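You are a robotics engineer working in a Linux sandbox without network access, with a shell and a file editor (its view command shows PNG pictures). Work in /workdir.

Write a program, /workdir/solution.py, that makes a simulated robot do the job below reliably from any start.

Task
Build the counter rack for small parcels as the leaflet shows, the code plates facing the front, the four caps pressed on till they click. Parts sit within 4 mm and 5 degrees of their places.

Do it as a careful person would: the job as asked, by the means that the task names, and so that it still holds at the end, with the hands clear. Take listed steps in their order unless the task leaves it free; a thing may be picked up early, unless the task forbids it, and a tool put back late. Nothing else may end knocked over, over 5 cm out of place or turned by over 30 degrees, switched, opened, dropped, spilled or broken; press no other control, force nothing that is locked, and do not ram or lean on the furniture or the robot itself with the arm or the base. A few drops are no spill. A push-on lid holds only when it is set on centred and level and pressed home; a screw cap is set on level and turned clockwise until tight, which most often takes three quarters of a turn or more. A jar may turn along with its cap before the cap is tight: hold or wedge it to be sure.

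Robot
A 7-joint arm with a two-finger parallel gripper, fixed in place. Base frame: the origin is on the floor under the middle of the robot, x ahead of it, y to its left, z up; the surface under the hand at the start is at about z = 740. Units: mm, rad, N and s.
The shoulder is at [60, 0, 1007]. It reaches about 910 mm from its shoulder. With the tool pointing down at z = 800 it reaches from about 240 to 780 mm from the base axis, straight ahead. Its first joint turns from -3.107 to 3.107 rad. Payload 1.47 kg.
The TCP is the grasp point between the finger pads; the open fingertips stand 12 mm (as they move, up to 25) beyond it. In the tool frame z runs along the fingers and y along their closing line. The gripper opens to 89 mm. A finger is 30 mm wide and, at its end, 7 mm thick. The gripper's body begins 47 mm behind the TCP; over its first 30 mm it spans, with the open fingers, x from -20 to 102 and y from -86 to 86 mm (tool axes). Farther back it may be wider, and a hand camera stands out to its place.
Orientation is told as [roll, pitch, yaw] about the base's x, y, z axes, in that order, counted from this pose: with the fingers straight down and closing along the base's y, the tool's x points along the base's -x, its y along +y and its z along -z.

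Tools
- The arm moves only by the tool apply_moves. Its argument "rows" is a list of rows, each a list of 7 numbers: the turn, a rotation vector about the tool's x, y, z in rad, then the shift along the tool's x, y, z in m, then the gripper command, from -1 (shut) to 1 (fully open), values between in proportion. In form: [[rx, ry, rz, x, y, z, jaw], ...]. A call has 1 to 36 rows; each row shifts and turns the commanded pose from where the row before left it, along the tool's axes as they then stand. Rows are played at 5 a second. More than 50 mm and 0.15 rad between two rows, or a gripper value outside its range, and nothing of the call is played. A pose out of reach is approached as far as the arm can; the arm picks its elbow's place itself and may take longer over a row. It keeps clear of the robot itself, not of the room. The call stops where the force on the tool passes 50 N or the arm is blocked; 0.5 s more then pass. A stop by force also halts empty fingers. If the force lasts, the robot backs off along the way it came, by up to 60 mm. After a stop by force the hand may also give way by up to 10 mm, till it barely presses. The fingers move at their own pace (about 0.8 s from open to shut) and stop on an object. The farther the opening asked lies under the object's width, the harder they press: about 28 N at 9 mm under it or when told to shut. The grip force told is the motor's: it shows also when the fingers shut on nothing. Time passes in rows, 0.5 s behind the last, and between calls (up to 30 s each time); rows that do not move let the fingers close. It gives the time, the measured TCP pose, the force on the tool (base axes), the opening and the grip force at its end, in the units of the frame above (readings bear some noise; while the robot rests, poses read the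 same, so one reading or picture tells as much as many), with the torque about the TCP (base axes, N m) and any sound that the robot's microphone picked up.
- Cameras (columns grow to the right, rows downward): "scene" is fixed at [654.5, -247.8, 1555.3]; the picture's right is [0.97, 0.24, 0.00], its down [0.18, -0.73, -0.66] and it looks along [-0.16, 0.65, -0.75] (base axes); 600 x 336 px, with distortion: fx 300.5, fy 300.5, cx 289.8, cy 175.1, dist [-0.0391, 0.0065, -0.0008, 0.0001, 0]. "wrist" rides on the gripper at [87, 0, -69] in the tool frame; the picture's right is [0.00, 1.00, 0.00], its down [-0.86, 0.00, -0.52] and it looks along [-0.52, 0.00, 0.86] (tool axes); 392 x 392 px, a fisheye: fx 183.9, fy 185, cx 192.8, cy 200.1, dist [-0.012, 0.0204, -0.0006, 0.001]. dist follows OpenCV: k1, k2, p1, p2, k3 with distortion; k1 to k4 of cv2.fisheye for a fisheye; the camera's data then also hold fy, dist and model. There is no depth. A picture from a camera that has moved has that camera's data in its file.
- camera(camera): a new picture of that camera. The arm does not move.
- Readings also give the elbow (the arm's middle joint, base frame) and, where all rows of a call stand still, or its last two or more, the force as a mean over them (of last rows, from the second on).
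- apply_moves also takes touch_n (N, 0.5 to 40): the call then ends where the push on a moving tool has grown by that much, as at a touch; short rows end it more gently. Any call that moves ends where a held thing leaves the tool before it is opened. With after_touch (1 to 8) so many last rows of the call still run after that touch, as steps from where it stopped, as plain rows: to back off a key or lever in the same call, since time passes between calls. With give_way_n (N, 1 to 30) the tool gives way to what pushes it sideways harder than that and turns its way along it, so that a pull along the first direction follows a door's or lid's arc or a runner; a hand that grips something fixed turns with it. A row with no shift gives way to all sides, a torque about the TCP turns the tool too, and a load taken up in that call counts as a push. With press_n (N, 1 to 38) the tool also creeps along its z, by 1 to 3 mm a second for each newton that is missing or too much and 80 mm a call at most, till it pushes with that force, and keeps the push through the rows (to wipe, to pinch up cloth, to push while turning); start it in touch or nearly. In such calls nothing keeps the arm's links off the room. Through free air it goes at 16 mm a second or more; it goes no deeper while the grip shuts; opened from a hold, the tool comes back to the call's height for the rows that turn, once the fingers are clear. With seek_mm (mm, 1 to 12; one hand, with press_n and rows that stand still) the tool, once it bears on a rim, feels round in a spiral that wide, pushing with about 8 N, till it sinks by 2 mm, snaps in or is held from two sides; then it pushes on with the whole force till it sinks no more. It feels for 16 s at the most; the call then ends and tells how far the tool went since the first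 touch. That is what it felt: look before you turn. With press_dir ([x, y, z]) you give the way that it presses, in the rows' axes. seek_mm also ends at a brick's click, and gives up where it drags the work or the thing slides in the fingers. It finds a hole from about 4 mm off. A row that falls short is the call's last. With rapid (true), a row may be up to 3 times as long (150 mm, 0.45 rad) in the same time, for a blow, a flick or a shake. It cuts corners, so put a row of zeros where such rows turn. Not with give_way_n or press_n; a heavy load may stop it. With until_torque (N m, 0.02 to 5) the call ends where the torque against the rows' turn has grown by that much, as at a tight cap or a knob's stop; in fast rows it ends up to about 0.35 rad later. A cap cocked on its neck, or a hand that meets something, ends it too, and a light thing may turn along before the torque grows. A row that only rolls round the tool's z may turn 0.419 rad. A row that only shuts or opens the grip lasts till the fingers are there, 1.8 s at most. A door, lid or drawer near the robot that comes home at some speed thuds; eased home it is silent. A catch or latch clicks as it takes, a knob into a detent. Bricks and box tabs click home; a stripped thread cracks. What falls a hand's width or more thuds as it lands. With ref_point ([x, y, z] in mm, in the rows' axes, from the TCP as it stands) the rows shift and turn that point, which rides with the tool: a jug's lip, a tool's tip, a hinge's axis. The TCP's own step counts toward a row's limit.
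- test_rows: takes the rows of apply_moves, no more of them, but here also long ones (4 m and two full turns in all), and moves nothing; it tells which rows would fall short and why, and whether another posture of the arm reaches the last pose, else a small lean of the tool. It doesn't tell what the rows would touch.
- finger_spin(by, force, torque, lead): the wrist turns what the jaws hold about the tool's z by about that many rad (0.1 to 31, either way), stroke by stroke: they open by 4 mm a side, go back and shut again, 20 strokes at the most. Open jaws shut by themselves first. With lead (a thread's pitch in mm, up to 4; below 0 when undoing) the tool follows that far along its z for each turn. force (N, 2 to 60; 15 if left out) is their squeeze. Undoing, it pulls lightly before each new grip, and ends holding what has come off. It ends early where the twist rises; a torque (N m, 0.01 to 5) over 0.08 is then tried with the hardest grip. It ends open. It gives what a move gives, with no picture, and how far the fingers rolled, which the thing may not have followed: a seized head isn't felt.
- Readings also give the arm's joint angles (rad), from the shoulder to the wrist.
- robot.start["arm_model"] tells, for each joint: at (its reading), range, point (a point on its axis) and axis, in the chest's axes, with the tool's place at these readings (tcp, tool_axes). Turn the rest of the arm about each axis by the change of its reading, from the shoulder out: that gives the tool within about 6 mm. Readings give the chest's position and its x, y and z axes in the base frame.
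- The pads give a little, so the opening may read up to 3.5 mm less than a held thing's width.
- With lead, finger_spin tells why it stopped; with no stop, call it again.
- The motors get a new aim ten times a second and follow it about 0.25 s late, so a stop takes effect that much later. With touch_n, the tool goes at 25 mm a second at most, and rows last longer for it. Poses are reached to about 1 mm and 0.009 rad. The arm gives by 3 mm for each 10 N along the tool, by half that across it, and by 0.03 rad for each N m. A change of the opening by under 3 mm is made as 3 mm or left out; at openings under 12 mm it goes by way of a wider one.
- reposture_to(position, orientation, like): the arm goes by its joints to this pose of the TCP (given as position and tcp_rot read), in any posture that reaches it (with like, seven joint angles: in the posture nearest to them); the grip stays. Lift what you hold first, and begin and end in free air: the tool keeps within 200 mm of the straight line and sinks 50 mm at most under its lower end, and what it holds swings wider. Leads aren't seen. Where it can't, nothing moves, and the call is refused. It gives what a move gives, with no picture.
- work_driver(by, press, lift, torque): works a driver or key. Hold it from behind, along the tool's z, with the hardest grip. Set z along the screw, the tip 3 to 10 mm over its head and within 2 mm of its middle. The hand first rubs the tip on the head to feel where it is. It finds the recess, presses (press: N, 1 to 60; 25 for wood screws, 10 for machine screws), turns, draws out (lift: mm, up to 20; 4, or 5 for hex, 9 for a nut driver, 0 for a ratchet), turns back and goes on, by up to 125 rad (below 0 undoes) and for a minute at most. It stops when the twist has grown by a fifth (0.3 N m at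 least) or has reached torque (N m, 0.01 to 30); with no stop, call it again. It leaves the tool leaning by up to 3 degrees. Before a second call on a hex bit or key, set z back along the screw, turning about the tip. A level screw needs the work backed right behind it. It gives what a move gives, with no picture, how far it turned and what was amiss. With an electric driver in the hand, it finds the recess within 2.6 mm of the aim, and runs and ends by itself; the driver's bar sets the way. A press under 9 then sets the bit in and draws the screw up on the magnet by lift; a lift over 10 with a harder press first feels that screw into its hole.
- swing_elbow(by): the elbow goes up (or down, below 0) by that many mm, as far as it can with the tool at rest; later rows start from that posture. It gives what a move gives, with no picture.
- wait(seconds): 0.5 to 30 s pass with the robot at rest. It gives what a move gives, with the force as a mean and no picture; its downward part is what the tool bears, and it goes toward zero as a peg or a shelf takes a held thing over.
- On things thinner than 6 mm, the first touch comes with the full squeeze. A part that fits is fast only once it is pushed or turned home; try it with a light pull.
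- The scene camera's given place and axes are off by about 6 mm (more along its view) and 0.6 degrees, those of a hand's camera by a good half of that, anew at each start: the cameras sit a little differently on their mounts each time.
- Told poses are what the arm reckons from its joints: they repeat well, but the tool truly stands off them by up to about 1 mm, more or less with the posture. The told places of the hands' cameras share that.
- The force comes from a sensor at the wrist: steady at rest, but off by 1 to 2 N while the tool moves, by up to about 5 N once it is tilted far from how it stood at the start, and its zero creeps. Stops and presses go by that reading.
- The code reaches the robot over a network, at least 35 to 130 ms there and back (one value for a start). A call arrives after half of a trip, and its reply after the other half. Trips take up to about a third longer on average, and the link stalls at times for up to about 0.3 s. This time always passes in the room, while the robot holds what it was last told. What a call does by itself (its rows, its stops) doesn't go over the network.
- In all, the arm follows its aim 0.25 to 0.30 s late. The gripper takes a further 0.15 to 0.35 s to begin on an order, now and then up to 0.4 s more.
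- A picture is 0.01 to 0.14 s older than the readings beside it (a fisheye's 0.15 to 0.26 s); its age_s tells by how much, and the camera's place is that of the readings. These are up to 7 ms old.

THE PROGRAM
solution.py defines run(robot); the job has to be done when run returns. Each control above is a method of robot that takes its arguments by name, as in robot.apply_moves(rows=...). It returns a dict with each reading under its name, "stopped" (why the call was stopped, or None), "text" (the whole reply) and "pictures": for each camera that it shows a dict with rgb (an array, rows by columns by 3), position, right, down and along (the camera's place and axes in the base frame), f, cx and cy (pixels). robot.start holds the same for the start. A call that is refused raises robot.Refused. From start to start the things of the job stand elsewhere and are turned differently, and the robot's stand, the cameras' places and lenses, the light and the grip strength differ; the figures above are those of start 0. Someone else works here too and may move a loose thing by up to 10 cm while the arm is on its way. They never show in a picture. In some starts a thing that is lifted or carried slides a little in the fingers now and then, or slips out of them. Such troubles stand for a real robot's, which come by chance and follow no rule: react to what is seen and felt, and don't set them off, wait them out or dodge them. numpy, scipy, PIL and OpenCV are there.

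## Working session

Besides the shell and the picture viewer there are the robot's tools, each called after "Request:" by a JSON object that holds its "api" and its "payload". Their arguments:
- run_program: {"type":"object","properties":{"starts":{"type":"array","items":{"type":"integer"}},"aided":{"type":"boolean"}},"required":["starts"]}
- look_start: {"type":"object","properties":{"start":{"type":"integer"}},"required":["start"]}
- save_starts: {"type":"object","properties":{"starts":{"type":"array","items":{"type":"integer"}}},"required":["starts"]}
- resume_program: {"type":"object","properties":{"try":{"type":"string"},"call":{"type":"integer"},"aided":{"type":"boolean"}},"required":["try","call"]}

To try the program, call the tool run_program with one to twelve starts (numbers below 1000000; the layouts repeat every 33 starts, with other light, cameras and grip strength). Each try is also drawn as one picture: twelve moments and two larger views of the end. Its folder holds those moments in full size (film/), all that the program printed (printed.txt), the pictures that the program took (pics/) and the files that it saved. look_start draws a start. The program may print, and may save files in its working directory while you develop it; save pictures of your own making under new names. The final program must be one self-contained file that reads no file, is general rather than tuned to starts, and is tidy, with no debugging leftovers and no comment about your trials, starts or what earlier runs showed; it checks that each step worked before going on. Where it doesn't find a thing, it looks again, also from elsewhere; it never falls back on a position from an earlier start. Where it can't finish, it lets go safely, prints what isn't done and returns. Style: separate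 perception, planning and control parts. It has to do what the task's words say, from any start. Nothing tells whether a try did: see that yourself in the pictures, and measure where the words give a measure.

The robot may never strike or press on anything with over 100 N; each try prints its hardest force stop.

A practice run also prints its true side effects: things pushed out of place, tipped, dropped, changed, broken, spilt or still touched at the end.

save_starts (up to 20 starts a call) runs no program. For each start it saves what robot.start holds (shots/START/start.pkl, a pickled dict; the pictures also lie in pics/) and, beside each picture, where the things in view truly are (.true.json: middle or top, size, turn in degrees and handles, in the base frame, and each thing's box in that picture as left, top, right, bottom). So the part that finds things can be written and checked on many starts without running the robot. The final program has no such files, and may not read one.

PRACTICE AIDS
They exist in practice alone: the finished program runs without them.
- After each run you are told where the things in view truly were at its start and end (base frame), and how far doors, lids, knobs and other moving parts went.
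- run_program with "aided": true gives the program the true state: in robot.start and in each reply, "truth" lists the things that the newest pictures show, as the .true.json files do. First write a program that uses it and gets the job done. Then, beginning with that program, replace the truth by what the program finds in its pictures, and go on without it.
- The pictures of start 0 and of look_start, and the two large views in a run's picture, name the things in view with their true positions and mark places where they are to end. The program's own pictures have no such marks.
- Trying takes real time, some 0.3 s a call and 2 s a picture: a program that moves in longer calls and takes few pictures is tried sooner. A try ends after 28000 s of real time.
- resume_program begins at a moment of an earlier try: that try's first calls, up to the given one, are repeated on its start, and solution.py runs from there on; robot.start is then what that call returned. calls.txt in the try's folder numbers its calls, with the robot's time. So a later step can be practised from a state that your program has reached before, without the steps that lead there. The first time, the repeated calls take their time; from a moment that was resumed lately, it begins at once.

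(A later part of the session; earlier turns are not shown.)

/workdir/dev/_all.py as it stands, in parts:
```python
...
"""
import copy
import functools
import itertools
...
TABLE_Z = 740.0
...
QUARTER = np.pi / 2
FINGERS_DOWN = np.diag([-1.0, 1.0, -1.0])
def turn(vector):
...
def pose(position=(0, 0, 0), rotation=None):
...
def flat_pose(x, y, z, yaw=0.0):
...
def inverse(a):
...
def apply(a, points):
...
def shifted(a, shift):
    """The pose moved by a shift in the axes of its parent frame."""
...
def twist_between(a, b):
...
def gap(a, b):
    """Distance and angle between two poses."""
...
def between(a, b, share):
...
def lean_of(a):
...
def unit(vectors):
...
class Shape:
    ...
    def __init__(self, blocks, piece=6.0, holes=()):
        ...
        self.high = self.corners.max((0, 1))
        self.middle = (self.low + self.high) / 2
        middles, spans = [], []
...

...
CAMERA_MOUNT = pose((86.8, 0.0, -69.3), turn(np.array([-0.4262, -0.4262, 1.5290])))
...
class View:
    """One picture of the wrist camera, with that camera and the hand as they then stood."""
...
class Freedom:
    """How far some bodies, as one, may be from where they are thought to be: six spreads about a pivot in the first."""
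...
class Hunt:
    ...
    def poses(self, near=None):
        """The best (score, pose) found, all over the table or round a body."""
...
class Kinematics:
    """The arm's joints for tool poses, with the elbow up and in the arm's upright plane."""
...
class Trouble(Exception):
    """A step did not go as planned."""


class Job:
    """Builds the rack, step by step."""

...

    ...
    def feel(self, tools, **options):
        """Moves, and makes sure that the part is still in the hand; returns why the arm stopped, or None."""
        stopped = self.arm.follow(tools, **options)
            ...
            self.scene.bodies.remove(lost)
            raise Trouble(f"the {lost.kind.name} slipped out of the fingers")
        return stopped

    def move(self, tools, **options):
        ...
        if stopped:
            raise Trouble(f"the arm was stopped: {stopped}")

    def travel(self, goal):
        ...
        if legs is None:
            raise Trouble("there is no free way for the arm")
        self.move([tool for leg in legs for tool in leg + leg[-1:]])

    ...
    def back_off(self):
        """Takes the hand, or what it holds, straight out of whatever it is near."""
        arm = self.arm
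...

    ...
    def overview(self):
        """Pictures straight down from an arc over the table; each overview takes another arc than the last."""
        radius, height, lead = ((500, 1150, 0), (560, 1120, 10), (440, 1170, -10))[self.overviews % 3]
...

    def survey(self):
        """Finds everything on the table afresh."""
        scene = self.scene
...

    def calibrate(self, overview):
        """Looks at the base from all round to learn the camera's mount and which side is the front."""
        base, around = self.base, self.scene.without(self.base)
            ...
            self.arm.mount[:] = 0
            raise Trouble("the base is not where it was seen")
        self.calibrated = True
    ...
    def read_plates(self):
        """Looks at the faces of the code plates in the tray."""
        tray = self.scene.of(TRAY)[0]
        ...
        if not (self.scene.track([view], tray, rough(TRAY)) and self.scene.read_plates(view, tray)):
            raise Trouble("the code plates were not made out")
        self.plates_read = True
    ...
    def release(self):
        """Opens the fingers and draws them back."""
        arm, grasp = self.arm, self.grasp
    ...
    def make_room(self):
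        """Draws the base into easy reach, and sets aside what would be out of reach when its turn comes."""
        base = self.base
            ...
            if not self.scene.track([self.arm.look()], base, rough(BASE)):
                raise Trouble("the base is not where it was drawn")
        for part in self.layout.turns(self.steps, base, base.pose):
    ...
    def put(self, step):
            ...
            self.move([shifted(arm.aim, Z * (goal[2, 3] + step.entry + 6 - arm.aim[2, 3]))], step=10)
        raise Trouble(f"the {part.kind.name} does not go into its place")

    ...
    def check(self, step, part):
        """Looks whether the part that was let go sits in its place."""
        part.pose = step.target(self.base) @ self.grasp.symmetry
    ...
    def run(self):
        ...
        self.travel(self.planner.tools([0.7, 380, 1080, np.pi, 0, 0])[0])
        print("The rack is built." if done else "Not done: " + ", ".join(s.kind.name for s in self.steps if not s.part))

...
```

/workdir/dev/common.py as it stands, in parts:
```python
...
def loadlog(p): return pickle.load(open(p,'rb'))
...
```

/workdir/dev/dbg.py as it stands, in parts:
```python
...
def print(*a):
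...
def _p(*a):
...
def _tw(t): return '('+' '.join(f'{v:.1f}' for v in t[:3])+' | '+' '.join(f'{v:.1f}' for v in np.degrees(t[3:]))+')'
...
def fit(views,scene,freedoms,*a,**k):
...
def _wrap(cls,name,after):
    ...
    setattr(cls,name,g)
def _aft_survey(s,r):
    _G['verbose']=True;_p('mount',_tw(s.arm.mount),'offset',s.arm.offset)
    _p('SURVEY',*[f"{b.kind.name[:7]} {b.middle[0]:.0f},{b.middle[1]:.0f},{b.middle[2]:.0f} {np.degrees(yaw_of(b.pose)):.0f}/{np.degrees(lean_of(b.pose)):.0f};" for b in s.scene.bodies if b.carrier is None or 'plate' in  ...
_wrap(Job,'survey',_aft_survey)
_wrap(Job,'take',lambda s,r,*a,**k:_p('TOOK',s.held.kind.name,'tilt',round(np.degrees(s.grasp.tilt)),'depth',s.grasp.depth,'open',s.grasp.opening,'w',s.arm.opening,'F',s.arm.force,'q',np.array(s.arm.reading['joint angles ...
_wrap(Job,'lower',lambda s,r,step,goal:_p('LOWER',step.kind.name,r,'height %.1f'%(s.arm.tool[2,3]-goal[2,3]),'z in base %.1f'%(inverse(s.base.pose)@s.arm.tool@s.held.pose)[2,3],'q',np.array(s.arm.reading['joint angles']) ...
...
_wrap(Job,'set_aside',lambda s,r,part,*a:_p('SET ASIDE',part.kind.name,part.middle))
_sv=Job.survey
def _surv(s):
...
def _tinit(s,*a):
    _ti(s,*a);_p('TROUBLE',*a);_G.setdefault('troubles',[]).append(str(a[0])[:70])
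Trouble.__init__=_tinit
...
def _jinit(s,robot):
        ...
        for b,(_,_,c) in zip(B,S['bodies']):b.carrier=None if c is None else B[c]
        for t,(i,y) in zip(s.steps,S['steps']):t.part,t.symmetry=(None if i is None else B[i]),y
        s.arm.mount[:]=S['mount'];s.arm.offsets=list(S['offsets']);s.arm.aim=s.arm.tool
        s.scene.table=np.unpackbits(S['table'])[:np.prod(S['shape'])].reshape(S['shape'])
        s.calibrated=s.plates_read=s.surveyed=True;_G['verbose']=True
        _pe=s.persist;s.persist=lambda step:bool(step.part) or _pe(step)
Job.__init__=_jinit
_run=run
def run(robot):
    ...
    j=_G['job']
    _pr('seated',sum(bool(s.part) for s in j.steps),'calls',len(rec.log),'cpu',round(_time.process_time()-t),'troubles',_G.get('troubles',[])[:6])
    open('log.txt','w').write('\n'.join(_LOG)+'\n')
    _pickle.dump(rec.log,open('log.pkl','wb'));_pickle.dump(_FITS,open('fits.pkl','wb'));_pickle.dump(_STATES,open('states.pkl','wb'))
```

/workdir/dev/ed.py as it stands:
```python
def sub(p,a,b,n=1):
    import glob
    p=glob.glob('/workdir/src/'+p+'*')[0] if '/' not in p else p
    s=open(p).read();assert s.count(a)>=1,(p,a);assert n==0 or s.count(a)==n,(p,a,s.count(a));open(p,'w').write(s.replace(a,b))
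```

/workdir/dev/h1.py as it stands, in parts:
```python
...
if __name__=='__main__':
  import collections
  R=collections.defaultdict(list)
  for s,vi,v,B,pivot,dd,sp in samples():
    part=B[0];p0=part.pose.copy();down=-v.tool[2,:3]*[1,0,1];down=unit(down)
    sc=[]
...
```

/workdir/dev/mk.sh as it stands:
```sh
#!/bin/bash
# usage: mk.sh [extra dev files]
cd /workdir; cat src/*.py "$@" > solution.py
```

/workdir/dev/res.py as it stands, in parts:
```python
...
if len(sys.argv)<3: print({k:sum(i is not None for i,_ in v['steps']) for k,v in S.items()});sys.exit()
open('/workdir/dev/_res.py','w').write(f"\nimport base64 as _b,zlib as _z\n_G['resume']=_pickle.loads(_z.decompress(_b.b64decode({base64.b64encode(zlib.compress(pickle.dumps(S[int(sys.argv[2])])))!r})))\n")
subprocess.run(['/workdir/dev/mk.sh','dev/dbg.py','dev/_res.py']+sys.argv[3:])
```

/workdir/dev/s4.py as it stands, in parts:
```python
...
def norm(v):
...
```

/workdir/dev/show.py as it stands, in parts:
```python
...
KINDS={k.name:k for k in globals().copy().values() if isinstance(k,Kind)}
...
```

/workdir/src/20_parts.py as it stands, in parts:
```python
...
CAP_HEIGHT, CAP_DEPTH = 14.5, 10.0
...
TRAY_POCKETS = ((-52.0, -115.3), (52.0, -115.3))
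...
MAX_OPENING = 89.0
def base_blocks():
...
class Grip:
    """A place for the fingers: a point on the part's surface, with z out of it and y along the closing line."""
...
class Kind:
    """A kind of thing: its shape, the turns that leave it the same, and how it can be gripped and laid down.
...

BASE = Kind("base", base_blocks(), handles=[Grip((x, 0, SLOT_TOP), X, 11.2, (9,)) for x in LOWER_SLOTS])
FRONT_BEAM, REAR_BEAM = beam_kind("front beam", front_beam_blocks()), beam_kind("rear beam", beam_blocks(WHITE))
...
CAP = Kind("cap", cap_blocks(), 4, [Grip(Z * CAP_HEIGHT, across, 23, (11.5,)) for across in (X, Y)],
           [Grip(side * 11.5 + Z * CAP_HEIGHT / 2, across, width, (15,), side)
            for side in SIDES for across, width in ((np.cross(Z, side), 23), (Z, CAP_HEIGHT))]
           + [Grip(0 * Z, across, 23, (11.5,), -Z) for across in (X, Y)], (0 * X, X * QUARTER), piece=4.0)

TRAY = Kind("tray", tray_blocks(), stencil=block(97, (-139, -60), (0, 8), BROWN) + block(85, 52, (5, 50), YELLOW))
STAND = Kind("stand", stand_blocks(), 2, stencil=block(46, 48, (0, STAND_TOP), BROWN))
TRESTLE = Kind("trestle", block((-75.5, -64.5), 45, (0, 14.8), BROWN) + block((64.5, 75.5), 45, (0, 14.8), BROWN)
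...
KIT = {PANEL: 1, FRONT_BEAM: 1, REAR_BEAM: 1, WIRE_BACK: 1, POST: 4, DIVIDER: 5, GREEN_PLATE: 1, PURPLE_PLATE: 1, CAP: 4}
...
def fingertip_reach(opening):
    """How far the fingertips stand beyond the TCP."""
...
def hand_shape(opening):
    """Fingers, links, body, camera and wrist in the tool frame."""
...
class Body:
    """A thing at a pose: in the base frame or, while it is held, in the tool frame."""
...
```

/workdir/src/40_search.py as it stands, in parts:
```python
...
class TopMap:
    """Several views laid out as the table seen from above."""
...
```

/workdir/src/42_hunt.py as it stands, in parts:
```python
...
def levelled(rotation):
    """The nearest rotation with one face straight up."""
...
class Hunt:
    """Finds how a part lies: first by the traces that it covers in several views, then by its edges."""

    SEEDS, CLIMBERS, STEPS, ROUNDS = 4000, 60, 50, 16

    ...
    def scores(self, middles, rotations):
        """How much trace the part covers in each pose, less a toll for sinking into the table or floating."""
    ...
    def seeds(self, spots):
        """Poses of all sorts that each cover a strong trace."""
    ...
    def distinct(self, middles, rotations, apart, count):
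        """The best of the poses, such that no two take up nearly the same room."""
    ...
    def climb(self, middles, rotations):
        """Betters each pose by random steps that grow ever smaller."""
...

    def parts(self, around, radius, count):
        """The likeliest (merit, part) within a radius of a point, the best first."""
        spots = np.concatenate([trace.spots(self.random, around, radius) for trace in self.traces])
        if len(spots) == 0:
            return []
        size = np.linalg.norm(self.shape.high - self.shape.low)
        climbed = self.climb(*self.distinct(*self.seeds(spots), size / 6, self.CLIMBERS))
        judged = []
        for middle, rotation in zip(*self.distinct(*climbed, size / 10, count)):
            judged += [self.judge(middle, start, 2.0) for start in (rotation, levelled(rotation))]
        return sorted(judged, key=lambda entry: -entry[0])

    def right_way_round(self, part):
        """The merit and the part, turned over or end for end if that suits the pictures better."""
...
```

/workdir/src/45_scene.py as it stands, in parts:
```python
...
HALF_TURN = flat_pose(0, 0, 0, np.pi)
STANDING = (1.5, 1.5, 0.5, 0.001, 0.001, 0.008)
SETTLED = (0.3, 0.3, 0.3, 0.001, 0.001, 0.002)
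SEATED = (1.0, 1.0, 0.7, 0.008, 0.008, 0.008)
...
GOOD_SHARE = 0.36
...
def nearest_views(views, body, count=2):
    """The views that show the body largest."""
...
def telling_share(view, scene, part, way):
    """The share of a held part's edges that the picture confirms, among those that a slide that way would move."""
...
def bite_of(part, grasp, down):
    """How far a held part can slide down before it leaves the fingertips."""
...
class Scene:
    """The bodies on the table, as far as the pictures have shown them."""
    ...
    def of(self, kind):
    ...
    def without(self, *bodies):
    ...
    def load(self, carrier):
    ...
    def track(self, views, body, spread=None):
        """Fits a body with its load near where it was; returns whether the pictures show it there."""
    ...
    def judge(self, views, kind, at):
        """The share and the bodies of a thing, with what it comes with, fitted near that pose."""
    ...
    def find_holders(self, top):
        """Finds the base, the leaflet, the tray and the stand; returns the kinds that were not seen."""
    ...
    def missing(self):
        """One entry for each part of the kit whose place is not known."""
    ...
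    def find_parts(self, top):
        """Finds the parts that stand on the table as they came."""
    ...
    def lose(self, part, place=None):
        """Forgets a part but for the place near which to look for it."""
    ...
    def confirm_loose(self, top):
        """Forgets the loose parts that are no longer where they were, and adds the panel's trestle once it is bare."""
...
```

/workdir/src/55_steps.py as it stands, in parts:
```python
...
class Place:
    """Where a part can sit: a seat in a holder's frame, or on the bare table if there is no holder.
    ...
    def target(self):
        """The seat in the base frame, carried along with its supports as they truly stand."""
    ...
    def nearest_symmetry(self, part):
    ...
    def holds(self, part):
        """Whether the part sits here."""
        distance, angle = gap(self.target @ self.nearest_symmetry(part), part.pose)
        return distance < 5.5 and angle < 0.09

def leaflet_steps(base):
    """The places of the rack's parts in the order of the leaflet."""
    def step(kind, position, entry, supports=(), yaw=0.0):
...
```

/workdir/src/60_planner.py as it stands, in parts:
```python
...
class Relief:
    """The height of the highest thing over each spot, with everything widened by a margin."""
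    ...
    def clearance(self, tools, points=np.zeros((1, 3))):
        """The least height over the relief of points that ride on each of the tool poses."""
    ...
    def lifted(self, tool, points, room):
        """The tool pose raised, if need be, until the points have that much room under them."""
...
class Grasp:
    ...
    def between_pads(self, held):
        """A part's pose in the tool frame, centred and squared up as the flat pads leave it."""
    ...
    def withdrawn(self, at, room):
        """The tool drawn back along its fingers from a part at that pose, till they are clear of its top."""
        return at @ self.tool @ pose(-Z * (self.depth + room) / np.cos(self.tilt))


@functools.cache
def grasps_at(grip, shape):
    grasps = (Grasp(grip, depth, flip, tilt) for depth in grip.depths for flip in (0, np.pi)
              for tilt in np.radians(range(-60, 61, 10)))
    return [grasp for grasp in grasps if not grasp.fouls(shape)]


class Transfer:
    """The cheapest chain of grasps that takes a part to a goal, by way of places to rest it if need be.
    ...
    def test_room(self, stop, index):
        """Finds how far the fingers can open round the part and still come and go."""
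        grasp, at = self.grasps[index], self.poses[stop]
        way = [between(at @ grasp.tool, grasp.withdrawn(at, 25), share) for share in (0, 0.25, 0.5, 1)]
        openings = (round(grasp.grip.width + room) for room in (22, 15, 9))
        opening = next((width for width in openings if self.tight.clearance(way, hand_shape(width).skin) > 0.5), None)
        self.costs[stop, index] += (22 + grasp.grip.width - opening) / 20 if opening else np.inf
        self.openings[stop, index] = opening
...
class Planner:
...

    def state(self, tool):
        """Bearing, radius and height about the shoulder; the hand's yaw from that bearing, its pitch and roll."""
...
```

```bash
cd /workdir; python - <<'E'
import sys;sys.path.insert(0,'/workdir/dev')
from ed import sub
sub('20','BASE = Kind("base", base_blocks(), handles=[','BASE = Kind("base", base_blocks(), 1, [')
sub('20','''
TRAY = Kind("tray"''','''CAP_TOP = [Grip(Z * CAP_HEIGHT, across, 0, (0.01,)) for across in (X, Y)]

TRAY = Kind("tray"''')
sub('60','''        """Finds how far the fingers can open round the part and still come and go."""
        grasp, at = self.grasps[index], self.poses[stop]
        way = [between(at @ grasp.tool, grasp.withdrawn(at, 25), share) for share in (0, 0.25, 0.5, 1)]
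        openings = (round(grasp.grip.width + room) for room in (22, 15, 9))
        opening = next((width for width in openings if self.tight.clearance(way, hand_shape(width).skin) > 0.5), None)
''','''        grasp = self.grasps[index]
        opening = grasp.widest_opening(self.poses[stop], self.tight)
''')
sub('60','''/ np.cos(self.tilt))

''','''/ np.cos(self.tilt))

    def widest_opening(self, at, relief):
        """How far the fingers can open round a part at that pose and still come and go; None: not at all."""
        way = [between(at @ self.tool, self.withdrawn(at, 25), share) for share in (0, 0.25, 0.5, 1)]
        openings = (round(self.grip.width + room) for room in (22, 15, 9))
        return next((opening for opening in openings if relief.clearance(way, hand_shape(opening).skin) > 0.5), None)

''')
sub('60','''    def state(self, tool):''','''    def redirect(self, grasp, rests, bodies):
        """Makes a grasp lead to the handiest of the places; returns whether it can reach any."""
        relief, stops = Relief(bodies, 2), [(place, symmetry) for place in rests for symmetry in place.kind.symmetries]
        for place, symmetry in sorted(stops, key=lambda stop: round((stop[0].target @ stop[1] @ grasp.tool)[2, 2], 1)):
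            at = place.target @ symmetry
            opening = grasp.widest_opening(at, relief)
            if opening and np.isfinite(self.strain([at @ grasp.tool, grasp.withdrawn(at, self.HOVER)])).all():
                grasp.place, grasp.symmetry, grasp.release = place, symmetry, opening
                return True
        return False

    def state(self, tool):''')
sub('55','return distance < 5.5 and angle < 0.09','return distance < 4.5 and angle < 0.07')
sub('42','''    def parts(self, around, radius, count):
        """The likeliest (merit, part) within a radius of a point, the best first."""
        spots = np.concatenate([trace.spots(self.random, around, radius) for trace in self.traces])
        if len(spots) == 0:
            return []
        size = np.linalg.norm(self.shape.high - self.shape.low)
        climbed = self.climb(*self.distinct(*self.seeds(spots), size / 6, self.CLIMBERS))
        judged = []
        for middle, rotation in zip(*self.distinct(*climbed, size / 10, count)):
            judged += [self.judge(middle, start, 2.0) for start in (rotation, levelled(rotation))]
        return sorted(judged, key=lambda entry: -entry[0])
''','''    def parts(self, around, radius, likely):
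        """The (merit, part) found within a radius of a point or in some likely poses, the best first."""
        starts = [(apply(at, self.shape.middle), at[:3, :3]) for at in likely]
        starts = [start for start in starts if np.linalg.norm((start[0] - around)[:2]) < radius and self.scores(*start) > -0.1]
        spots = np.concatenate([trace.spots(self.random, around, radius) for trace in self.traces])
        if len(spots):
            climbed = self.climb(*self.distinct(*self.seeds(spots), self.shape.size / 6, self.CLIMBERS))
            for middle, rotation in zip(*self.distinct(*climbed, self.shape.size / 10, self.FINALISTS)):
                starts += [(middle, rotation), (middle, levelled(rotation))]
        return sorted((self.judge(*start, 2.0) for start in starts), key=lambda entry: -entry[0])
''')
sub('42','SEEDS, CLIMBERS, STEPS, ROUNDS = 4000, 60, 50, 16','SEEDS, CLIMBERS, STEPS, ROUNDS, FINALISTS = 4000, 60, 50, 16, 6')
sub('10','self.middle = (self.low + self.high) / 2','self.middle, self.size = (self.low + self.high) / 2, np.linalg.norm(self.high - self.low)')
E
cat > src/80_job.py <<'E'

# ======================================================================================
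# Control: the job
# ======================================================================================


class Trouble(Exception):
    """A step did not go as planned."""


class Job:
    """Builds the rack, step by step."""

    TURNS_PER_STEP = 16
    FOUND_MERIT = 0.5

    def __init__(self, robot):
        self.arm = Arm(robot)
        self.planner = Planner(Kinematics(robot.start))
        self.scene = Scene()
        self.layout = Layout(self.planner, self.scene)
        self.steps, self.strays = [], []
        self.held = self.grasp = None
        self.plates_read = self.parts_found = self.surveyed = False
        self.overviews = self.failed_puts = 0

    @property
    def base(self):
        return self.scene.of(BASE)[0]

    @property
    def open_steps(self):
        return [step for step in self.steps if not step.part]

    # ---- moving -------------------------------------------------------------------------

    def hand_points(self, sag=0.0):
        """Points all over the hand and what it holds, also as that would hang after a slide."""
        points = hand_shape(round(max(self.arm.opening, self.arm.jaw))).skin
        if not self.held:
            return points
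        held = apply(self.held.pose, self.held.shape.skin)
        return np.r_[points, held, held - sag * self.arm.aim[2, :3]]

    def feel(self, tools, **options):
        """Moves, and makes sure that the part is still in the hand; returns why the arm stopped, or None."""
        stopped = self.arm.follow(tools, **options)
        if self.held and (self.arm.opening < self.grasp.grip.width / 2 or "left the tool" in (stopped or "")):
            lost, self.held = self.held, None
            self.scene.lose(lost, apply(self.arm.tool, lost.middle))
            self.arm.set_jaw(self.grasp.opening)
            self.arm.follow([shifted(self.arm.aim, Z * 50)], step=12)
            raise Trouble(f"the {lost.kind.name} slipped out of the fingers")
        return stopped

    def move(self, tools, **options):
        stopped = self.feel(tools, **options)
        if stopped:
            raise Trouble(f"the arm was stopped: {stopped}")

    def travel(self, goal, room=None):
        """Goes to the goal, or to where it has that much room over it; if it can, high enough for a part to slide."""
        self.arm.raise_elbow()
        for sag in (min(self.grasp.depth, 25), 0) if self.held else (0,):
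            points = self.hand_points(sag)
            end = Relief(self.scene.bodies, room).lifted(goal, points, room) if room else goal
            legs = self.planner.route(self.arm.aim, end, self.scene.bodies, points)
            if legs is not None:
                return self.move([tool for leg in legs for tool in leg + leg[-1:]])
        raise Trouble("there is no free way for the arm")

    def look_from(self, tool, room=None):
        self.travel(tool, room)
        return self.arm.look()

    def look_round(self, point, height):
        """Pictures of a point from four sides, with the hand at least that high."""
        bearing, radius = self.planner.state(pose(point, FINGERS_DOWN))[:2]
        views = []
        for yaw in (-2.3, -0.8, 0.8, 2.3):
            with contextlib.suppress(Trouble):
                tool = self.planner.tools([bearing, np.clip(radius, 320, 620), height, np.pi + yaw, 0, 0])[0]
                views.append(self.look_from(tool, 22))
        if len(views) < 2:
            raise Trouble("the arm cannot look round there")
        return views

    def back_off(self):
        """Takes the hand, or what it holds, straight out of whatever it is near."""
        arm = self.arm
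        if not self.held and self.grasp and arm.jaw == 0:
            arm.set_jaw(self.grasp.opening)
        way = Z if self.held else -arm.aim[:3, 2]
        lift = np.clip(8 - Relief(self.scene.bodies, 4).clearance(arm.aim, self.hand_points()), 0, 110 if self.held else 50)
        self.feel([shifted(arm.aim, way * lift)], step=10)

    # ---- finding ------------------------------------------------------------------------

    def overview(self):
        """Pictures straight down from an arc over the table; each overview takes another arc than the last."""
        radius, height, lead = ((500, 1150, 0), (560, 1120, 10), (440, 1170, -10))[self.overviews % 3]
        self.overviews += 1
        bearings = np.radians(np.array([-28, 2, 32, 60, 88]) + lead)
        if self.planner.kinematics.bearing(self.arm.aim) > bearings[2]:
            bearings = bearings[::-1]
        tools = self.planner.tools([[bearing, radius, height, np.pi / 2, 0.54, 0] for bearing in bearings])
        return [self.look_from(tool @ pose(-CAMERA_MOUNT[:3, 3])) for tool in tools]

    def survey(self):
        """Finds everything on the table afresh."""
        scene = self.scene
        if not self.held:
            self.arm.jaw = MAX_OPENING
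        top = TopMap(self.overview(), scene.table)
        for kind in scene.find_holders(top):
            if not scene.of(kind):
                raise Trouble(f"the {kind.name} was not found")
        scene.table = top.table
        if not self.steps:
            top = TopMap(top.views + self.calibrate(top.views), scene.table)
            scene.find_holders(top)
            self.steps = leaflet_steps(self.base)
        if not self.plates_read:
            self.read_plates()
        if self.parts_found:
            scene.confirm_loose(top)
        else:
            scene.find_parts(top)
        self.parts_found = True
        for kind in scene.missing() if not self.held else ():
            self.hunt(kind, top.views)

    def calibrate(self, overview):
        """Looks at the base from all round to learn the camera's mount and which side is the front."""
        base, around = self.base, self.scene.without(self.base)
        views = self.look_round(base.middle, 860)
        calibrate(views + nearest_views(overview, base), around, base)
        sides = [Body(BASE, base.pose @ side) for side in (np.eye(4), HALF_TURN)]
        base.pose = max(sides, key=lambda side: fit(views, around, [Freedom([side], STANDING)])[0]).pose
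        calibrate(views + nearest_views(overview, base), around, base)
        if min(fit([view], around, [Freedom([Body(BASE, base.pose)], SETTLED)])[0] for view in views) < GOOD_SHARE:
            self.arm.mount[:] = 0
            raise Trouble("the base is not where it was seen")
        return views

    def read_plates(self):
        """Looks at the faces of the code plates in the tray."""
        tray = self.scene.of(TRAY)[0]
        tools = [tray.pose @ flat_pose(0, TRAY_POCKETS[0][1], 130, yaw) @ pose(rotation=FINGERS_DOWN)
                 for yaw in (QUARTER, -QUARTER)]
        view = self.look_from(tools[self.planner.strain(tools).argmin()])
        if not (self.scene.track([view], tray) and self.scene.read_plates(view, tray)):
            raise Trouble("the code plates were not made out")
        self.plates_read = True

    def hunt(self, kind, overview):
        """Looks for a part that may lie anywhere and anyhow: from afar first, then from over where it was last."""
        scene, views = self.scene, overview
        around = scene.last_seen.get(kind, self.base.middle)
        places = self.layout.holder_places(Body(kind, np.eye(4))) + [step for step in self.open_steps[:1] if step.kind is kind]
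        likely, tried = [place.target for place in places], []
        for radius in (220, 2000):
            for merit, guess in Hunt(views, kind, scene.bodies, scene.table).parts(around, radius, likely)[:6]:
                if merit > 0.3 and all(np.linalg.norm(guess.middle - spot) > 40 for spot in tried):
                    tried.append(guess.middle)
                    if self.examine(guess, overview, likely):
                        return
            views = overview + self.look_round(around, 1010)

    def examine(self, guess, overview, likely):
        """Looks at a guessed part from all round; adds it to the scene and returns True if it is there."""
        scene = self.scene
        scene.bodies.append(guess)
        try:
            views = self.look_round(guess.middle, guess.middle[2] + 95)
        finally:
            scene.bodies.remove(guess)
        hunt = Hunt(views + nearest_views(overview, guess), guess.kind, scene.bodies, scene.table)
        found = hunt.parts(guess.middle, guess.shape.size / 2 + 20, likely + [guess.pose])
        merit, part = hunt.right_way_round(found[0][1]) if found else (0, None)
        if merit > self.FOUND_MERIT:
            scene.bodies.append(part)
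            self.strays.append(part)
        return merit > self.FOUND_MERIT

    # ---- taking a part ------------------------------------------------------------------

    def plan(self, part, goal):
        """The grasp for the next move of a part to its goal: straight there if that can be done."""
        kind, bodies = part.kind, self.scene.bodies
        grasp = self.planner.grasp(part, kind.grips, goal, bodies)[1]
        if grasp is None:
            rests = self.layout.rests(part) if goal in self.steps else ()
            grasp = self.planner.grasp(part, kind.grips + kind.handles, goal, bodies, rests)[1]
        if grasp is None:
            raise Trouble(f"the {kind.name} cannot be gripped where it is")
        return grasp

    def approach(self, part, goal):
        """Brings the open hand over the part and looks at it from there."""
        for _ in range(3):
            self.grasp, before = self.plan(part, goal), part.pose
            self.arm.jaw = self.grasp.opening
            if not self.scene.track([self.look_from(self.grasp.withdrawn(part.pose, Planner.HOVER))], part):
                self.doubt(part, "is not where it was seen")
            distance, angle = gap(before, part.pose)
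            if distance < 5 and angle < 0.06:
                break

    def doubt(self, part, what):
        """Gives up what was known of a part, so that it is looked for anew."""
        if part.kind in KIT:
            self.scene.lose(part)
        raise Trouble(f"the {part.kind.name} {what}")

    def grip(self, part, goal):
        """Shuts the fingers on the part; round a thin one they first feel for what it lies on."""
        self.approach(part, goal)
        arm, grasp, width = self.arm, self.grasp, self.grasp.grip.width
        tool = part.pose @ grasp.tool
        self.move([grasp.withdrawn(part.pose, 8)], step=20)
        free = not arm.follow([tool], step=5, touch_n=5) or gap(arm.tool, tool)[0] < 3.5
        if free and grasp.depth < 4:
            growth = fingertip_reach(width) - fingertip_reach(grasp.opening)
            arm.follow([tool @ pose(Z * (growth + 4))], step=1, touch_n=3)
            arm.follow([arm.aim @ pose(-Z * growth)], step=2)
        if free:
            arm.set_jaw(0)
        if not (free and max(width - 4, width / 2) < arm.opening < width + 2.5):
            self.planner.failures.append(tool)
            arm.set_jaw(grasp.opening)
            arm.follow([grasp.withdrawn(part.pose, 25)], step=10)
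            self.doubt(part, "did not come between the fingers")

    def take(self, part, goal):
        """Grips and lifts the part, and sets it back if it is caught or slides to the fingertips."""
        arm = self.arm
        self.grip(part, goal)
        lift = self.planner.rise(part.shape, part.pose, Relief(self.scene.without(part), 8)) + 4
        start, part.pose = arm.aim, self.grasp.between_pads(inverse(arm.tool) @ part.pose)
        part.held, part.carrier, self.held, self.failed_puts = True, None, part, 0
        self.strays.append(part)
        caught = self.feel([shifted(start, Z * lift)], step=12, touch_n=10)
        slid = refine_held(arm.look(), self.scene.bodies, part, self.grasp)
        if caught or slid > 3 and bite_of(part, self.grasp, -arm.tool[2, :3]) < 6:
            self.planner.failures += [start] * bool(caught)
            self.feel([start], step=5, touch_n=4)
            self.release(self.grasp.opening)
            self.doubt(part, "was caught" if caught else "slid in the fingers")

    def release(self, opening):
        """Opens the fingers and draws them back."""
        arm, grasp = self.arm, self.grasp
        if self.held:
            self.held.pose, self.held.held, self.held = arm.tool @ self.held.pose, False, None
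        arm.set_jaw(opening)
        self.move([arm.aim @ pose(-Z * (grasp.depth + 25) / np.cos(grasp.tilt))], step=15)

    # ---- putting a part in a place ------------------------------------------------------

    def align(self, place, views):
        """Fits the holder and the held part in the pictures; returns the tool pose that seats the part."""
        part, bodies = self.held, self.scene.bodies
        if place.holder and not self.scene.track(views, place.holder, STANDING):
            raise Trouble(f"the {place.holder.kind.name} is not where it was seen")
        if place.supports:
            fit(views, bodies, [Freedom([support.part], SEATED) for support in place.supports])
        part.pose = self.grasp.between_pads(part.pose)
        refine_held(views[-1], bodies, part, self.grasp)
        return place.target @ self.grasp.symmetry @ inverse(part.pose)

    def put(self, place):
        """Brings the held part over a place by sight and lowers it by feel."""
        arm, part = self.arm, self.held
        seat = place.target @ self.grasp.symmetry
        goal, rise = seat @ inverse(part.pose), self.planner.rise(part.shape, seat, Relief(self.scene.bodies, 8))
        aside = goal[:3, 1] * -np.sign(goal[:2, 1] @ goal[:2, 3]) * 30
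        views = [self.look_from(shifted(goal, Z * rise + aside), 12)]
        goal = self.align(place, views)
        self.move([shifted(goal, Z * max(rise, arm.aim[2, 3] - goal[2, 3]))], step=15)
        for offset in ((0, 0), (0, 0), (0, 1.2), (0, -1.2), (1.5, 0), (-1.5, 0)):
            self.feel([shifted(goal, Z * (place.entry + 6))], step=5, touch_n=4)
            goal = self.align(place, views + [arm.look()]) @ pose((*offset, 0))
            self.feel([shifted(goal, Z * (place.entry + 4))], step=5, touch_n=4)
            if self.lower(place, goal) or not place.holder:
                return
            self.move([shifted(arm.aim, Z * max(4, goal[2, 3] + place.entry + 6 - arm.aim[2, 3]))], step=10)
        if place in self.steps:
            raise Trouble(f"the {part.kind.name} does not go into its place")
        self.lower(place, goal)

    def lower(self, place, goal):
        """Lowers the held part by feel; returns whether it went in, allowing for a slide in the fingers."""
        arm = self.arm
        arm.heard = ""
        for force, pace in ((3, 4), (12, 2)):
            self.feel([shifted(goal, -Z * 7)], step=pace, touch_n=force)
            height = arm.tool[2, 3] - goal[2, 3]
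            if height < 2 or height > place.entry - 1.5:
                break
        inside = height < np.clip(place.entry - 3, 3.5, max(3.5, self.grasp.depth))
        if inside and place.kind is CAP and place.holder and "snap" not in arm.heard:
            self.feel([shifted(goal, -Z * 25)], step=2, touch_n=22)
        return inside

    def check(self, place, part):
        """Looks whether the part that was let go sits in its place."""
        part.pose, view = place.target @ self.grasp.symmetry, self.arm.look()
        if place in self.steps:
            rack = Freedom([self.base] + self.scene.load(self.base), SETTLED)
            seen = fit([view], self.scene.bodies, [Freedom([part], SEATED), rack])[0] > 0.3 and place.holds(part)
        else:
            part.carrier = place.holder if lean_of(part.pose) < 0.1 else None
            seen = self.scene.track([view], part)
        if not seen:
            self.doubt(part, "does not sit where it was put")

    def deliver(self):
        """Leaves the held part in the place that its grasp leads to."""
        part, place = self.held, self.grasp.place
        self.failed_puts += 1
        self.put(place)
        self.release(self.grasp.release)
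        self.check(place, part)

    def park(self):
        """Leaves the held part wherever it can rest."""
        part = Body(self.held.kind, self.arm.tool @ self.held.pose)
        self.planner.redirect(self.grasp, self.layout.rests(part), self.scene.bodies)
        self.deliver()

    def press(self, step, cap):
        """Presses a cap that sits on its post with the shut fingertips, till it clicks or proves to be home."""
        arm = self.arm
        self.grasp = grasp = self.planner.grasp(cap, CAP_TOP, step, self.scene.bodies)[1]
        if grasp is None:
            raise Trouble("the cap cannot be reached")
        arm.jaw, arm.heard, home = 0, "", step.target @ step.nearest_symmetry(cap)
        self.travel(grasp.withdrawn(home, 20))
        self.feel([shifted(home @ grasp.tool, Z * 12), shifted(home @ grasp.tool, -Z * 15)], step=2, touch_n=24)
        height = (arm.tool - home @ grasp.tool)[2, 3]
        self.move([shifted(arm.aim, Z * 30)], step=10)
        if "snap" not in arm.heard and abs(height) > 2:
            self.doubt(cap, "does not click home")

    # ---- making room --------------------------------------------------------------------

    def set_aside(self, part, seat, later):
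        """Moves a part to a free place, if there is one, from which it can be taken to its seat when its turn comes."""
        place = self.layout.free_place(part, seat, later)
        if place:
            self.take(part, place)
            self.deliver()

    def make_room(self):
        """Draws the base into easy reach, and sets aside what would be out of reach when its turn comes."""
        base = self.base
        at, blocking = self.layout.base_place(base)
        goal = Place(BASE, None, at)
        if at is not base.pose and self.planner.grasp(base, BASE.grips, goal, self.scene.bodies)[1]:
            for part in blocking:
                self.set_aside(part, *self.layout.turns(self.steps, base, at)[part])
            self.grip(base, goal)
            self.move([self.arm.aim, shifted(self.arm.aim, np.r_[(at - base.pose)[:2, 3], 0])], step=4)
            self.scene.move(base, at)
            self.release(self.grasp.release)
            if not self.scene.track([self.arm.look()], base):
                raise Trouble("the base is not where it was drawn")
        for part in self.layout.turns(self.steps, base, base.pose):
            seat, later = self.layout.turns(self.steps, base, base.pose)[part]
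            if part.kind is not self.open_steps[0].kind and self.layout.awkward(part, seat, later):
                self.set_aside(part, seat, later)

    # ---- the whole job ------------------------------------------------------------------

    def choose(self, step):
        """The part for a step: one that has been handled or has strayed, or else the easiest to take."""
        spare = [part for part in self.scene.of(step.kind) if part.carrier is not self.base]
        if not spare or step.kind in self.scene.missing() and step.kind in self.scene.last_seen:
            raise Trouble(f"a {step.kind.name} was not found")
        strays = [part for part in spare if part in self.strays]
        return strays[-1] if strays else min(
            spare, key=lambda part: np.linalg.norm(part.middle - self.base.middle) / 500
            + self.planner.grasp(part, part.kind.grips, step, self.scene.bodies)[0])

    def advance(self, step):
        """Makes one move towards a step; the step is done when its part sits in its place."""
        part = self.held or self.choose(step)
        self.arm.heard = ""
        if self.held and self.failed_puts > 1:
            self.park()
        elif self.held or not step.holds(part):
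            if not self.held:
                self.take(part, step)
            self.deliver()
        if part.kind is step.kind and step.holds(part):
            if part.kind is CAP and "snap" not in self.arm.heard:
                self.press(step, part)
            step.part, step.symmetry, part.carrier = part, step.nearest_symmetry(part), self.base

    def build(self):
        """Works through the steps; after any trouble it backs off, looks at everything again and goes on."""
        turns = collections.Counter()
        while (self.open_steps or not self.steps) and turns[len(self.open_steps)] < self.TURNS_PER_STEP:
            turns[len(self.open_steps)] += 1
            try:
                if not self.surveyed:
                    self.back_off()
                    self.survey()
                    if not self.held:
                        self.make_room()
                    self.surveyed = True
                self.advance(self.open_steps[0])
            except (Trouble, self.arm.robot.Refused) as trouble:
                print(f"Looking again: {trouble}.")
                self.surveyed = False

    def finish(self):
        """Leaves the hand empty and clear of the rack, and tells how far the job got."""
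        for action in (self.back_off, lambda: self.held and self.park(), self.set_down, self.back_off,
                       lambda: self.travel(self.planner.tools([0.7, 380, 1080, np.pi, 0, 0])[0])):
            with contextlib.suppress(Trouble, self.arm.robot.Refused):
                action()
        if self.steps and not self.open_steps:
            print("The rack is built.")
        else:
            print("Not fitted: " + (", ".join(step.kind.name for step in self.open_steps) or "any part") + ".")

    def set_down(self):
        """Lowers what the hand still holds onto whatever is under it, and lets go."""
        if self.held:
            self.feel([shifted(self.arm.aim, Z * (TABLE_Z - self.arm.aim[2, 3]))], step=5, touch_n=4)
            self.release(self.grasp.opening)


def run(robot):
    job = Job(robot)
    job.build()
    job.finish()
E
python - <<'E'
import sys;sys.path.insert(0,'/workdir/dev')
from ed import sub
sub('10','import copy\n','import collections\nimport contextlib\nimport copy\n')
s=open('/workdir/dev/dbg.py').read()
a=s.index("_wrap(Job,'take'");b=s.index("_sv=Job.survey")
s=s[:a]+'''def _pl(p): return 'step' if p in _G['job'].steps else (p.holder.kind.name if p.holder else 'table')+str(np.round(p.target[:3,3]))+' up'+str(np.round(p.target[2,:3],1))
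def _aft_approach(s,r,part,goal):
    g=s.grasp;t=part.pose@g.tool
    _p('GRASP',part.kind.name,'at',g.grip.at[:3,3],'out',g.grip.at[:3,2],'w',g.grip.width,'tilt',round(np.degrees(g.tilt)),'slant',round(np.degrees(np.arccos(-t[2,2]))),'depth',round(g.depth,1),'open',g.opening,'->',_pl(g.place))
_wrap(Job,'approach',_aft_approach)
_wrap(Job,'take',lambda s,r,*a,**k:_p('TOOK',s.held.kind.name,'w',s.arm.opening,'F',s.arm.force,'q',np.array(s.arm.reading['joint angles'])[[2,6]]))
_wrap(Job,'lower',lambda s,r,step,goal:_p('LOWER',step.kind.name,r,'height %.1f'%(s.arm.tool[2,3]-goal[2,3]),'q',np.array(s.arm.reading['joint angles'])[[2,6]],s.arm.heard.strip()))
_STATES={};_HUNTS=[]
def _state(s):
    B=s.scene.bodies;ix=lambda b:None if b is None else B.index(b)
    return dict(bodies=[(b.kind.name,b.pose,ix(b.carrier)) for b in B],steps=[(ix(t.part),t.symmetry) for t in s.steps],mount=s.arm.mount.copy(),offsets=s.arm.offsets[-9:],table=np.packbits(s.scene.table),shape=s.scene.table.shape,last={k.name:v for k,v in s.scene.last_seen.items()},strays=[ix(b) for b in s.strays if b in B],surveyed=s.surveyed)
def _aft_adv(s,r,step):
    if step.part:_p('SEATED',step.kind.name,_tw(twist_between(s.base.pose@step.seat,step.part.pose@inverse(step.symmetry))))
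    _STATES[len(_G['rec'].log)-1]=_state(s)
_wrap(Job,'advance',_aft_adv)
_wrap(Job,'back_off',lambda s,r:s.parts_found and not s.held and _STATES.__setitem__(len(_G['rec'].log)-1,_state(s)))
_wrap(Job,'set_aside',lambda s,r,part,*a:_p('SET ASIDE',part.kind.name,part.middle))
_wrap(Job,'press',lambda s,r,*a:_p('PRESSED',s.arm.heard))
_wrap(Arm,'raise_elbow',lambda s,r:_G['rec'].log[-1][0]=='swing_elbow' and _p('ELBOW',np.array(s.reading['joint angles'])[2]))
def _hb(e): return f"{e[0]:.2f} {e[1].middle.round()} up{e[1].pose[2,:3]}"
def _aft_parts(h,r,around,radius,likely):
    _HUNTS.append(dict(views=[(v.index,round(v.opening)) for v in h.views],kind=h.kind.name,bodies=[(b.kind.name,b.pose,b.held) for b in h.bodies],mount=h.views[0].mount.copy(),table=np.packbits(_G['job'].scene.table),around=around,radius=radius,likely=likely,found=[(m,b.pose) for m,b in r]))
    _p(f'  hunt#{len(_HUNTS)-1}',h.kind.name,'r',round(radius),'; '.join(_hb(e) for e in r[:3]))
_wrap(Hunt,'parts',_aft_parts)
_wrap(Hunt,'right_way_round',lambda h,r,p:(_HUNTS[-1].update(final=r[1].pose),_p('  EXAMINED',_hb(r))))
_rh=refine_held
def refine_held(view,scene,part,grasp):
    v=_G.get('verbose');_G['verbose']=False;b=part.pose
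    r=_rh(view,scene,part,grasp);_G['verbose']=v
    _FITS.append(([(view.index,round(view.opening))],[(b.kind.name,b.pose,b.held) for b in list(dict.fromkeys([part]+list(scene)))],1,view.mount.copy()))
    _p(f'  fit#{len(_FITS)-1} held',part.kind.name,'SLID' if abs(r)>3 else 'slid','%.1f'%r,'tell %.2f'%telling_share(view,scene,part,unit(-view.tool[2,:3]*[1,0,1])),_tw(twist_between(b@grasp.pads,part.pose@grasp.pads)))
    if abs(r)>3:_G.setdefault('troubles',[]).append(f'slid {part.kind.name} {r:.0f}')
    return r
'''+s[b:]
s=s.replace("""        for t,(i,y) in zip(s.steps,S['steps'])""","""        s.steps=leaflet_steps(s.base);s.scene.last_seen={K[k]:v for k,v in S['last'].items()};s.strays=[B[i] for i in S['strays']]
        for t,(i,y) in zip(s.steps,S['steps'])""").replace("s.calibrated=s.plates_read=s.surveyed=True;_G['verbose']=True","s.parts_found=s.plates_read=True;s.surveyed=S['surveyed'];_G['verbose']=True").replace("        _pe=s.persist;s.persist=lambda step:bool(step.part) or _pe(step)\n","")
s=s.replace("_pickle.dump(_STATES,open('states.pkl','wb'))","_pickle.dump(_STATES,open('states.pkl','wb'));_pickle.dump(_HUNTS,open('hunts.pkl','wb'))")
s=s.replace("str(a[0])[:70])","str(a[0])[4:44])").replace("_G.get('troubles',[])[:6]","_G.get('troubles',[])[:12]")
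s=s.replace("""def _aft_survey(s,r):
    _G['verbose']=True;_p('mount',_tw(s.arm.mount),'offset',s.arm.offset)
""","""def _aft_survey(s,r):
    _G['verbose']=True
    if s.overviews==1:_p('mount',_tw(s.arm.mount),'offset',s.arm.offset)
""")
open('/workdir/dev/dbg.py','w').write(s)
E
cat dev/res.py dev/lg.sh; ls dev
```

```text
# usage: res.py RUN CALL [extra files] -> solution.py that resumes from the saved state
import sys,glob,pickle,base64,zlib,subprocess
d=glob.glob(f'/workdir/runs/{sys.argv[1]}*')[0];S=pickle.load(open(d+'/states.pkl','rb'))
if len(sys.argv)<3: print({k:sum(i is not None for i,_ in v['steps']) for k,v in S.items()});sys.exit()
open('/workdir/dev/_res.py','w').write(f"\nimport base64 as _b,zlib as _z\n_G['resume']=_pickle.loads(_z.decompress(_b.b64decode({base64.b64encode(zlib.compress(pickle.dumps(S[int(sys.argv[2])])))!r})))\n")
subprocess.run(['/workdir/dev/mk.sh','dev/dbg.py','dev/_res.py']+sys.argv[3:])
#!/bin/bash
# usage: lg.sh RUN [from call] [to call]
awk -v a=${2:-0} -v b=${3:-99999} '{ if (substr($0,1,1)=="[") {c=substr($0,2,4)+0}; if (c>=a && c<=b) print }' /workdir/runs/$1*/log.txt | sed -E "s/follow \{'step': ([0-9.]+), 'touch_n': ([0-9.]+)\} stop:/T\2/; s/the force on the tool[^(]*//; s/-0\.0/0/g; s/ 0\.0/ 0/g; s/\(0\.0/(0/g; s/  +/ /g" | grep -v '^ *\(File\|\^\|~\|Traceback\)' | cut -c1-${W:-150}
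_all.py
_res.py
a.png
aid.py
b.png
c.png
common.py
d.png
dbg.py
e.png
e1.py
e2.py
e3.py
e4.py
e5.py
e6.py
e7.py
ed.py
fit1.pkl
fit1.py
fit2.pkl
fit2.py
h1.py
l1.py
lg.sh
lib.py
m.py
m2.py
mk.sh
model.py
p1.py
params.py
pshapes.py
q.py
rec.py
res.py
s1.py
s2.py
s3.py
s4.py
s5.py
s6.py
show.py
t_hunt.py
v1.py
v2.py
v3.py
x1.py
z1.py
z2.py
z3.py
z4.py
z5.py
z6.py
```

```bash
cd /workdir; cat > dev/t_plan.py <<'E'
exec(open('/workdir/dev/show.py').read().split("if __name__")[0])
def world(run,call=None):
    d=glob.glob(f'/workdir/runs/{run}*')[0];L=loadlog(d+'/log.pkl');S=loadlog(d+'/states.pkl');S=S[call or max(S)]
    sc=Scene();B=sc.bodies=[Body(KINDS[n],p) for n,p,_ in S['bodies']]
    for b,(_,_,c) in zip(B,S['bodies']):b.carrier=None if c is None else B[c]
    steps=leaflet_steps(sc.of(BASE)[0])
    for t,(i,y) in zip(steps,S['steps']):t.part,t.symmetry=(None if i is None else B[i]),y
    cams=[i for i in range(len(L)) if L[i][0]=='camera'][:5]
    sc.table=TopMap([View(L[i][2]['pictures']['wrist'],89,S['mount']) for i in cams]).table
    P=Planner(Kinematics(L[0][2]));return sc,steps,P,Layout(P,sc)
def chain(P,lay,sc,part,step):
    t=time.time();R=lay.rests(part);t1=time.time();T=Transfer(P,part,part.kind.grips+part.kind.handles,step,R,sc.bodies);c,g=T.solve()
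    out=[]
    for a,i,b in T.chain()[1]:
        g=T.grasps[i];pl=T.stops[b][0];sl=lambda k:round(np.degrees(np.arccos(-(T.poses[k]@g.tool)[2,2])))
        out.append(f"w{g.grip.width:.0f} {sl(a)}>{sl(b)} {'GOAL' if pl is step else pl.holder.kind.name if pl.holder else 'table'}{np.round(T.poses[b][2,:3]).astype(int)}")
    print(part.kind.name,np.round(part.pose[2,:3],1),'cost %.1f'%c,'%.1f+%.1fs'%(t1-t,time.time()-t1),len(R),len(T.reach_tested),len(T.openings),' | '.join(out))
if __name__=='__main__':
  d=glob.glob('/workdir/runs/019_start4*')[0];S=loadlog(d+'/states.pkl');keys=sorted(S)
  rng=np.random.default_rng(1)
  for n in (1,4,11,12,16):
    sc,steps,P,lay=world('019_start4',keys[n-1]);step=steps[n]
    part=[b for b in sc.of(step.kind) if b.carrier is not step.holder][0]
    t=time.time();c,g=P.grasp(part,part.kind.grips,step,sc.bodies);print('nominal',part.kind.name,round(c,2),round(time.time()-t,2),np.degrees(g.tilt),g.depth,g.opening,g.release)
    part.carrier=None;pl=lay.table_places(part,sc.bodies)
    for k in range(3):
        p=pl[rng.integers(len(pl))];part.pose=p.target
        if part.kind is CAP and k==2:part.pose=flat_pose(*part.middle[:2],754.5)@pose(rotation=turn(X*np.pi))
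        chain(P,lay,sc,part,step)
E
python dev/t_plan.py
```

```text
nominal divider 3.06 0.21 0.0 31 25 25
divider [-1.  0.  0.] cost 13.8 0.0+0.8s 17 7 10 w46 30>60 tray[0 1 0] | w3 50>40 GOAL[0 0 1]
divider [-1.  0.  0.] cost 13.8 0.0+0.6s 17 7 10 w46 30>60 tray[0 1 0] | w3 50>40 GOAL[0 0 1]
divider [-1.  0.  0.] cost 13.8 0.0+0.6s 17 7 8 w46 30>60 tray[0 1 0] | w3 50>40 GOAL[0 0 1]
nominal post 3.06 0.24 0.0 48 38 38
post [0. 1. 0.] cost 7.0 0.0+0.5s 15 5 10 w16 40>50 GOAL[0 0 1]
post [0. 1. 0.] cost 7.1 0.0+0.3s 15 5 11 w16 40>50 GOAL[0 0 1]
post [0. 1. 0.] cost 11.6 0.0+0.9s 15 19 57 w16 0>0 table[0 1 0] | w16 40>50 GOAL[0 0 1]
nominal purple code plate 4.54 0.11 0.0 9 26 26
purple code plate [ 0. -1.  0.] cost 11.4 0.1+0.8s 32 16 79 w36 0>0 table[ 0 -1  0] | w64 30>60 GOAL[0 0 1]
purple code plate [ 0. -1.  0.] cost 7.3 0.1+0.1s 32 2 6 w64 30>60 GOAL[0 0 1]
purple code plate [0. 1. 0.] cost 13.7 0.1+1.0s 32 20 52 w64 30>60 tray[0 0 1] | w4 0>0 GOAL[0 0 1]
nominal divider 3.07 0.17 0.0 31 25 25
divider [-1.  0.  0.] cost 17.6 0.1+2.3s 26 33 70 w46 0>0 table[-1  0  0] | w46 60>30 tray[ 0 -1  0] | w3 50>40 GOAL[0 0 1]
divider [-1.  0.  0.] cost 15.2 0.1+2.0s 26 19 73 w46 50>40 tray[0 1 0] | w3 50>40 GOAL[0 0 1]
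divider [-1.  0.  0.] cost 19.1 0.1+2.5s 26 33 192 w46 0>0 table[-1  0  0] | w46 50>40 tray[ 0 -1  0] | w3 50>40 GOAL[0 0 1]
nominal cap 3.04 0.15 0.0 11.5 45 45
cap [0. 0. 1.] cost 3.0 0.1+0.2s 28 5 2 w23 0>0 GOAL[0 0 1]
cap [0. 1. 0.] cost 7.2 0.1+0.2s 28 5 9 w23 40>50 GOAL[0 0 1]
cap [ 0.  0. -1.] cost inf 0.1+2.4s 28 61 194 
```

```bash
cd /workdir; python - <<'E'
import sys;sys.path.insert(0,'/workdir/dev')
from ed import sub
sub('20','''           + [Grip(0 * Z, across, 23, (11.5,), -Z) for across in (X, Y)], (0 * X, X * QUARTER), piece=4.0)''','''           + [Grip(side * offset + Z * CAP_HEIGHT * (end > 0), np.cross(Z, side), 23, (12.5,), Z * end)
              for side in SIDES for offset, end in ((0, -1), (11.5, -1), (11.5, 1))], (0 * X, X * QUARTER), piece=4.0)''')
E
python dev/t_plan.py | tail -3; dev/mk.sh dev/dbg.py; python -m pyflakes solution.py 2>/dev/null | head
```

```text
cap [0. 0. 1.] cost 3.0 0.1+0.5s 28 5 2 w23 0>0 GOAL[0 0 1]
cap [0. 1. 0.] cost 7.2 0.1+0.3s 28 5 11 w23 40>50 GOAL[0 0 1]
cap [ 0.  0. -1.] cost 14.4 0.1+3.6s 28 61 473 w23 50>40 table[-1  0  0] | w23 40>50 GOAL[0 0 1]
```

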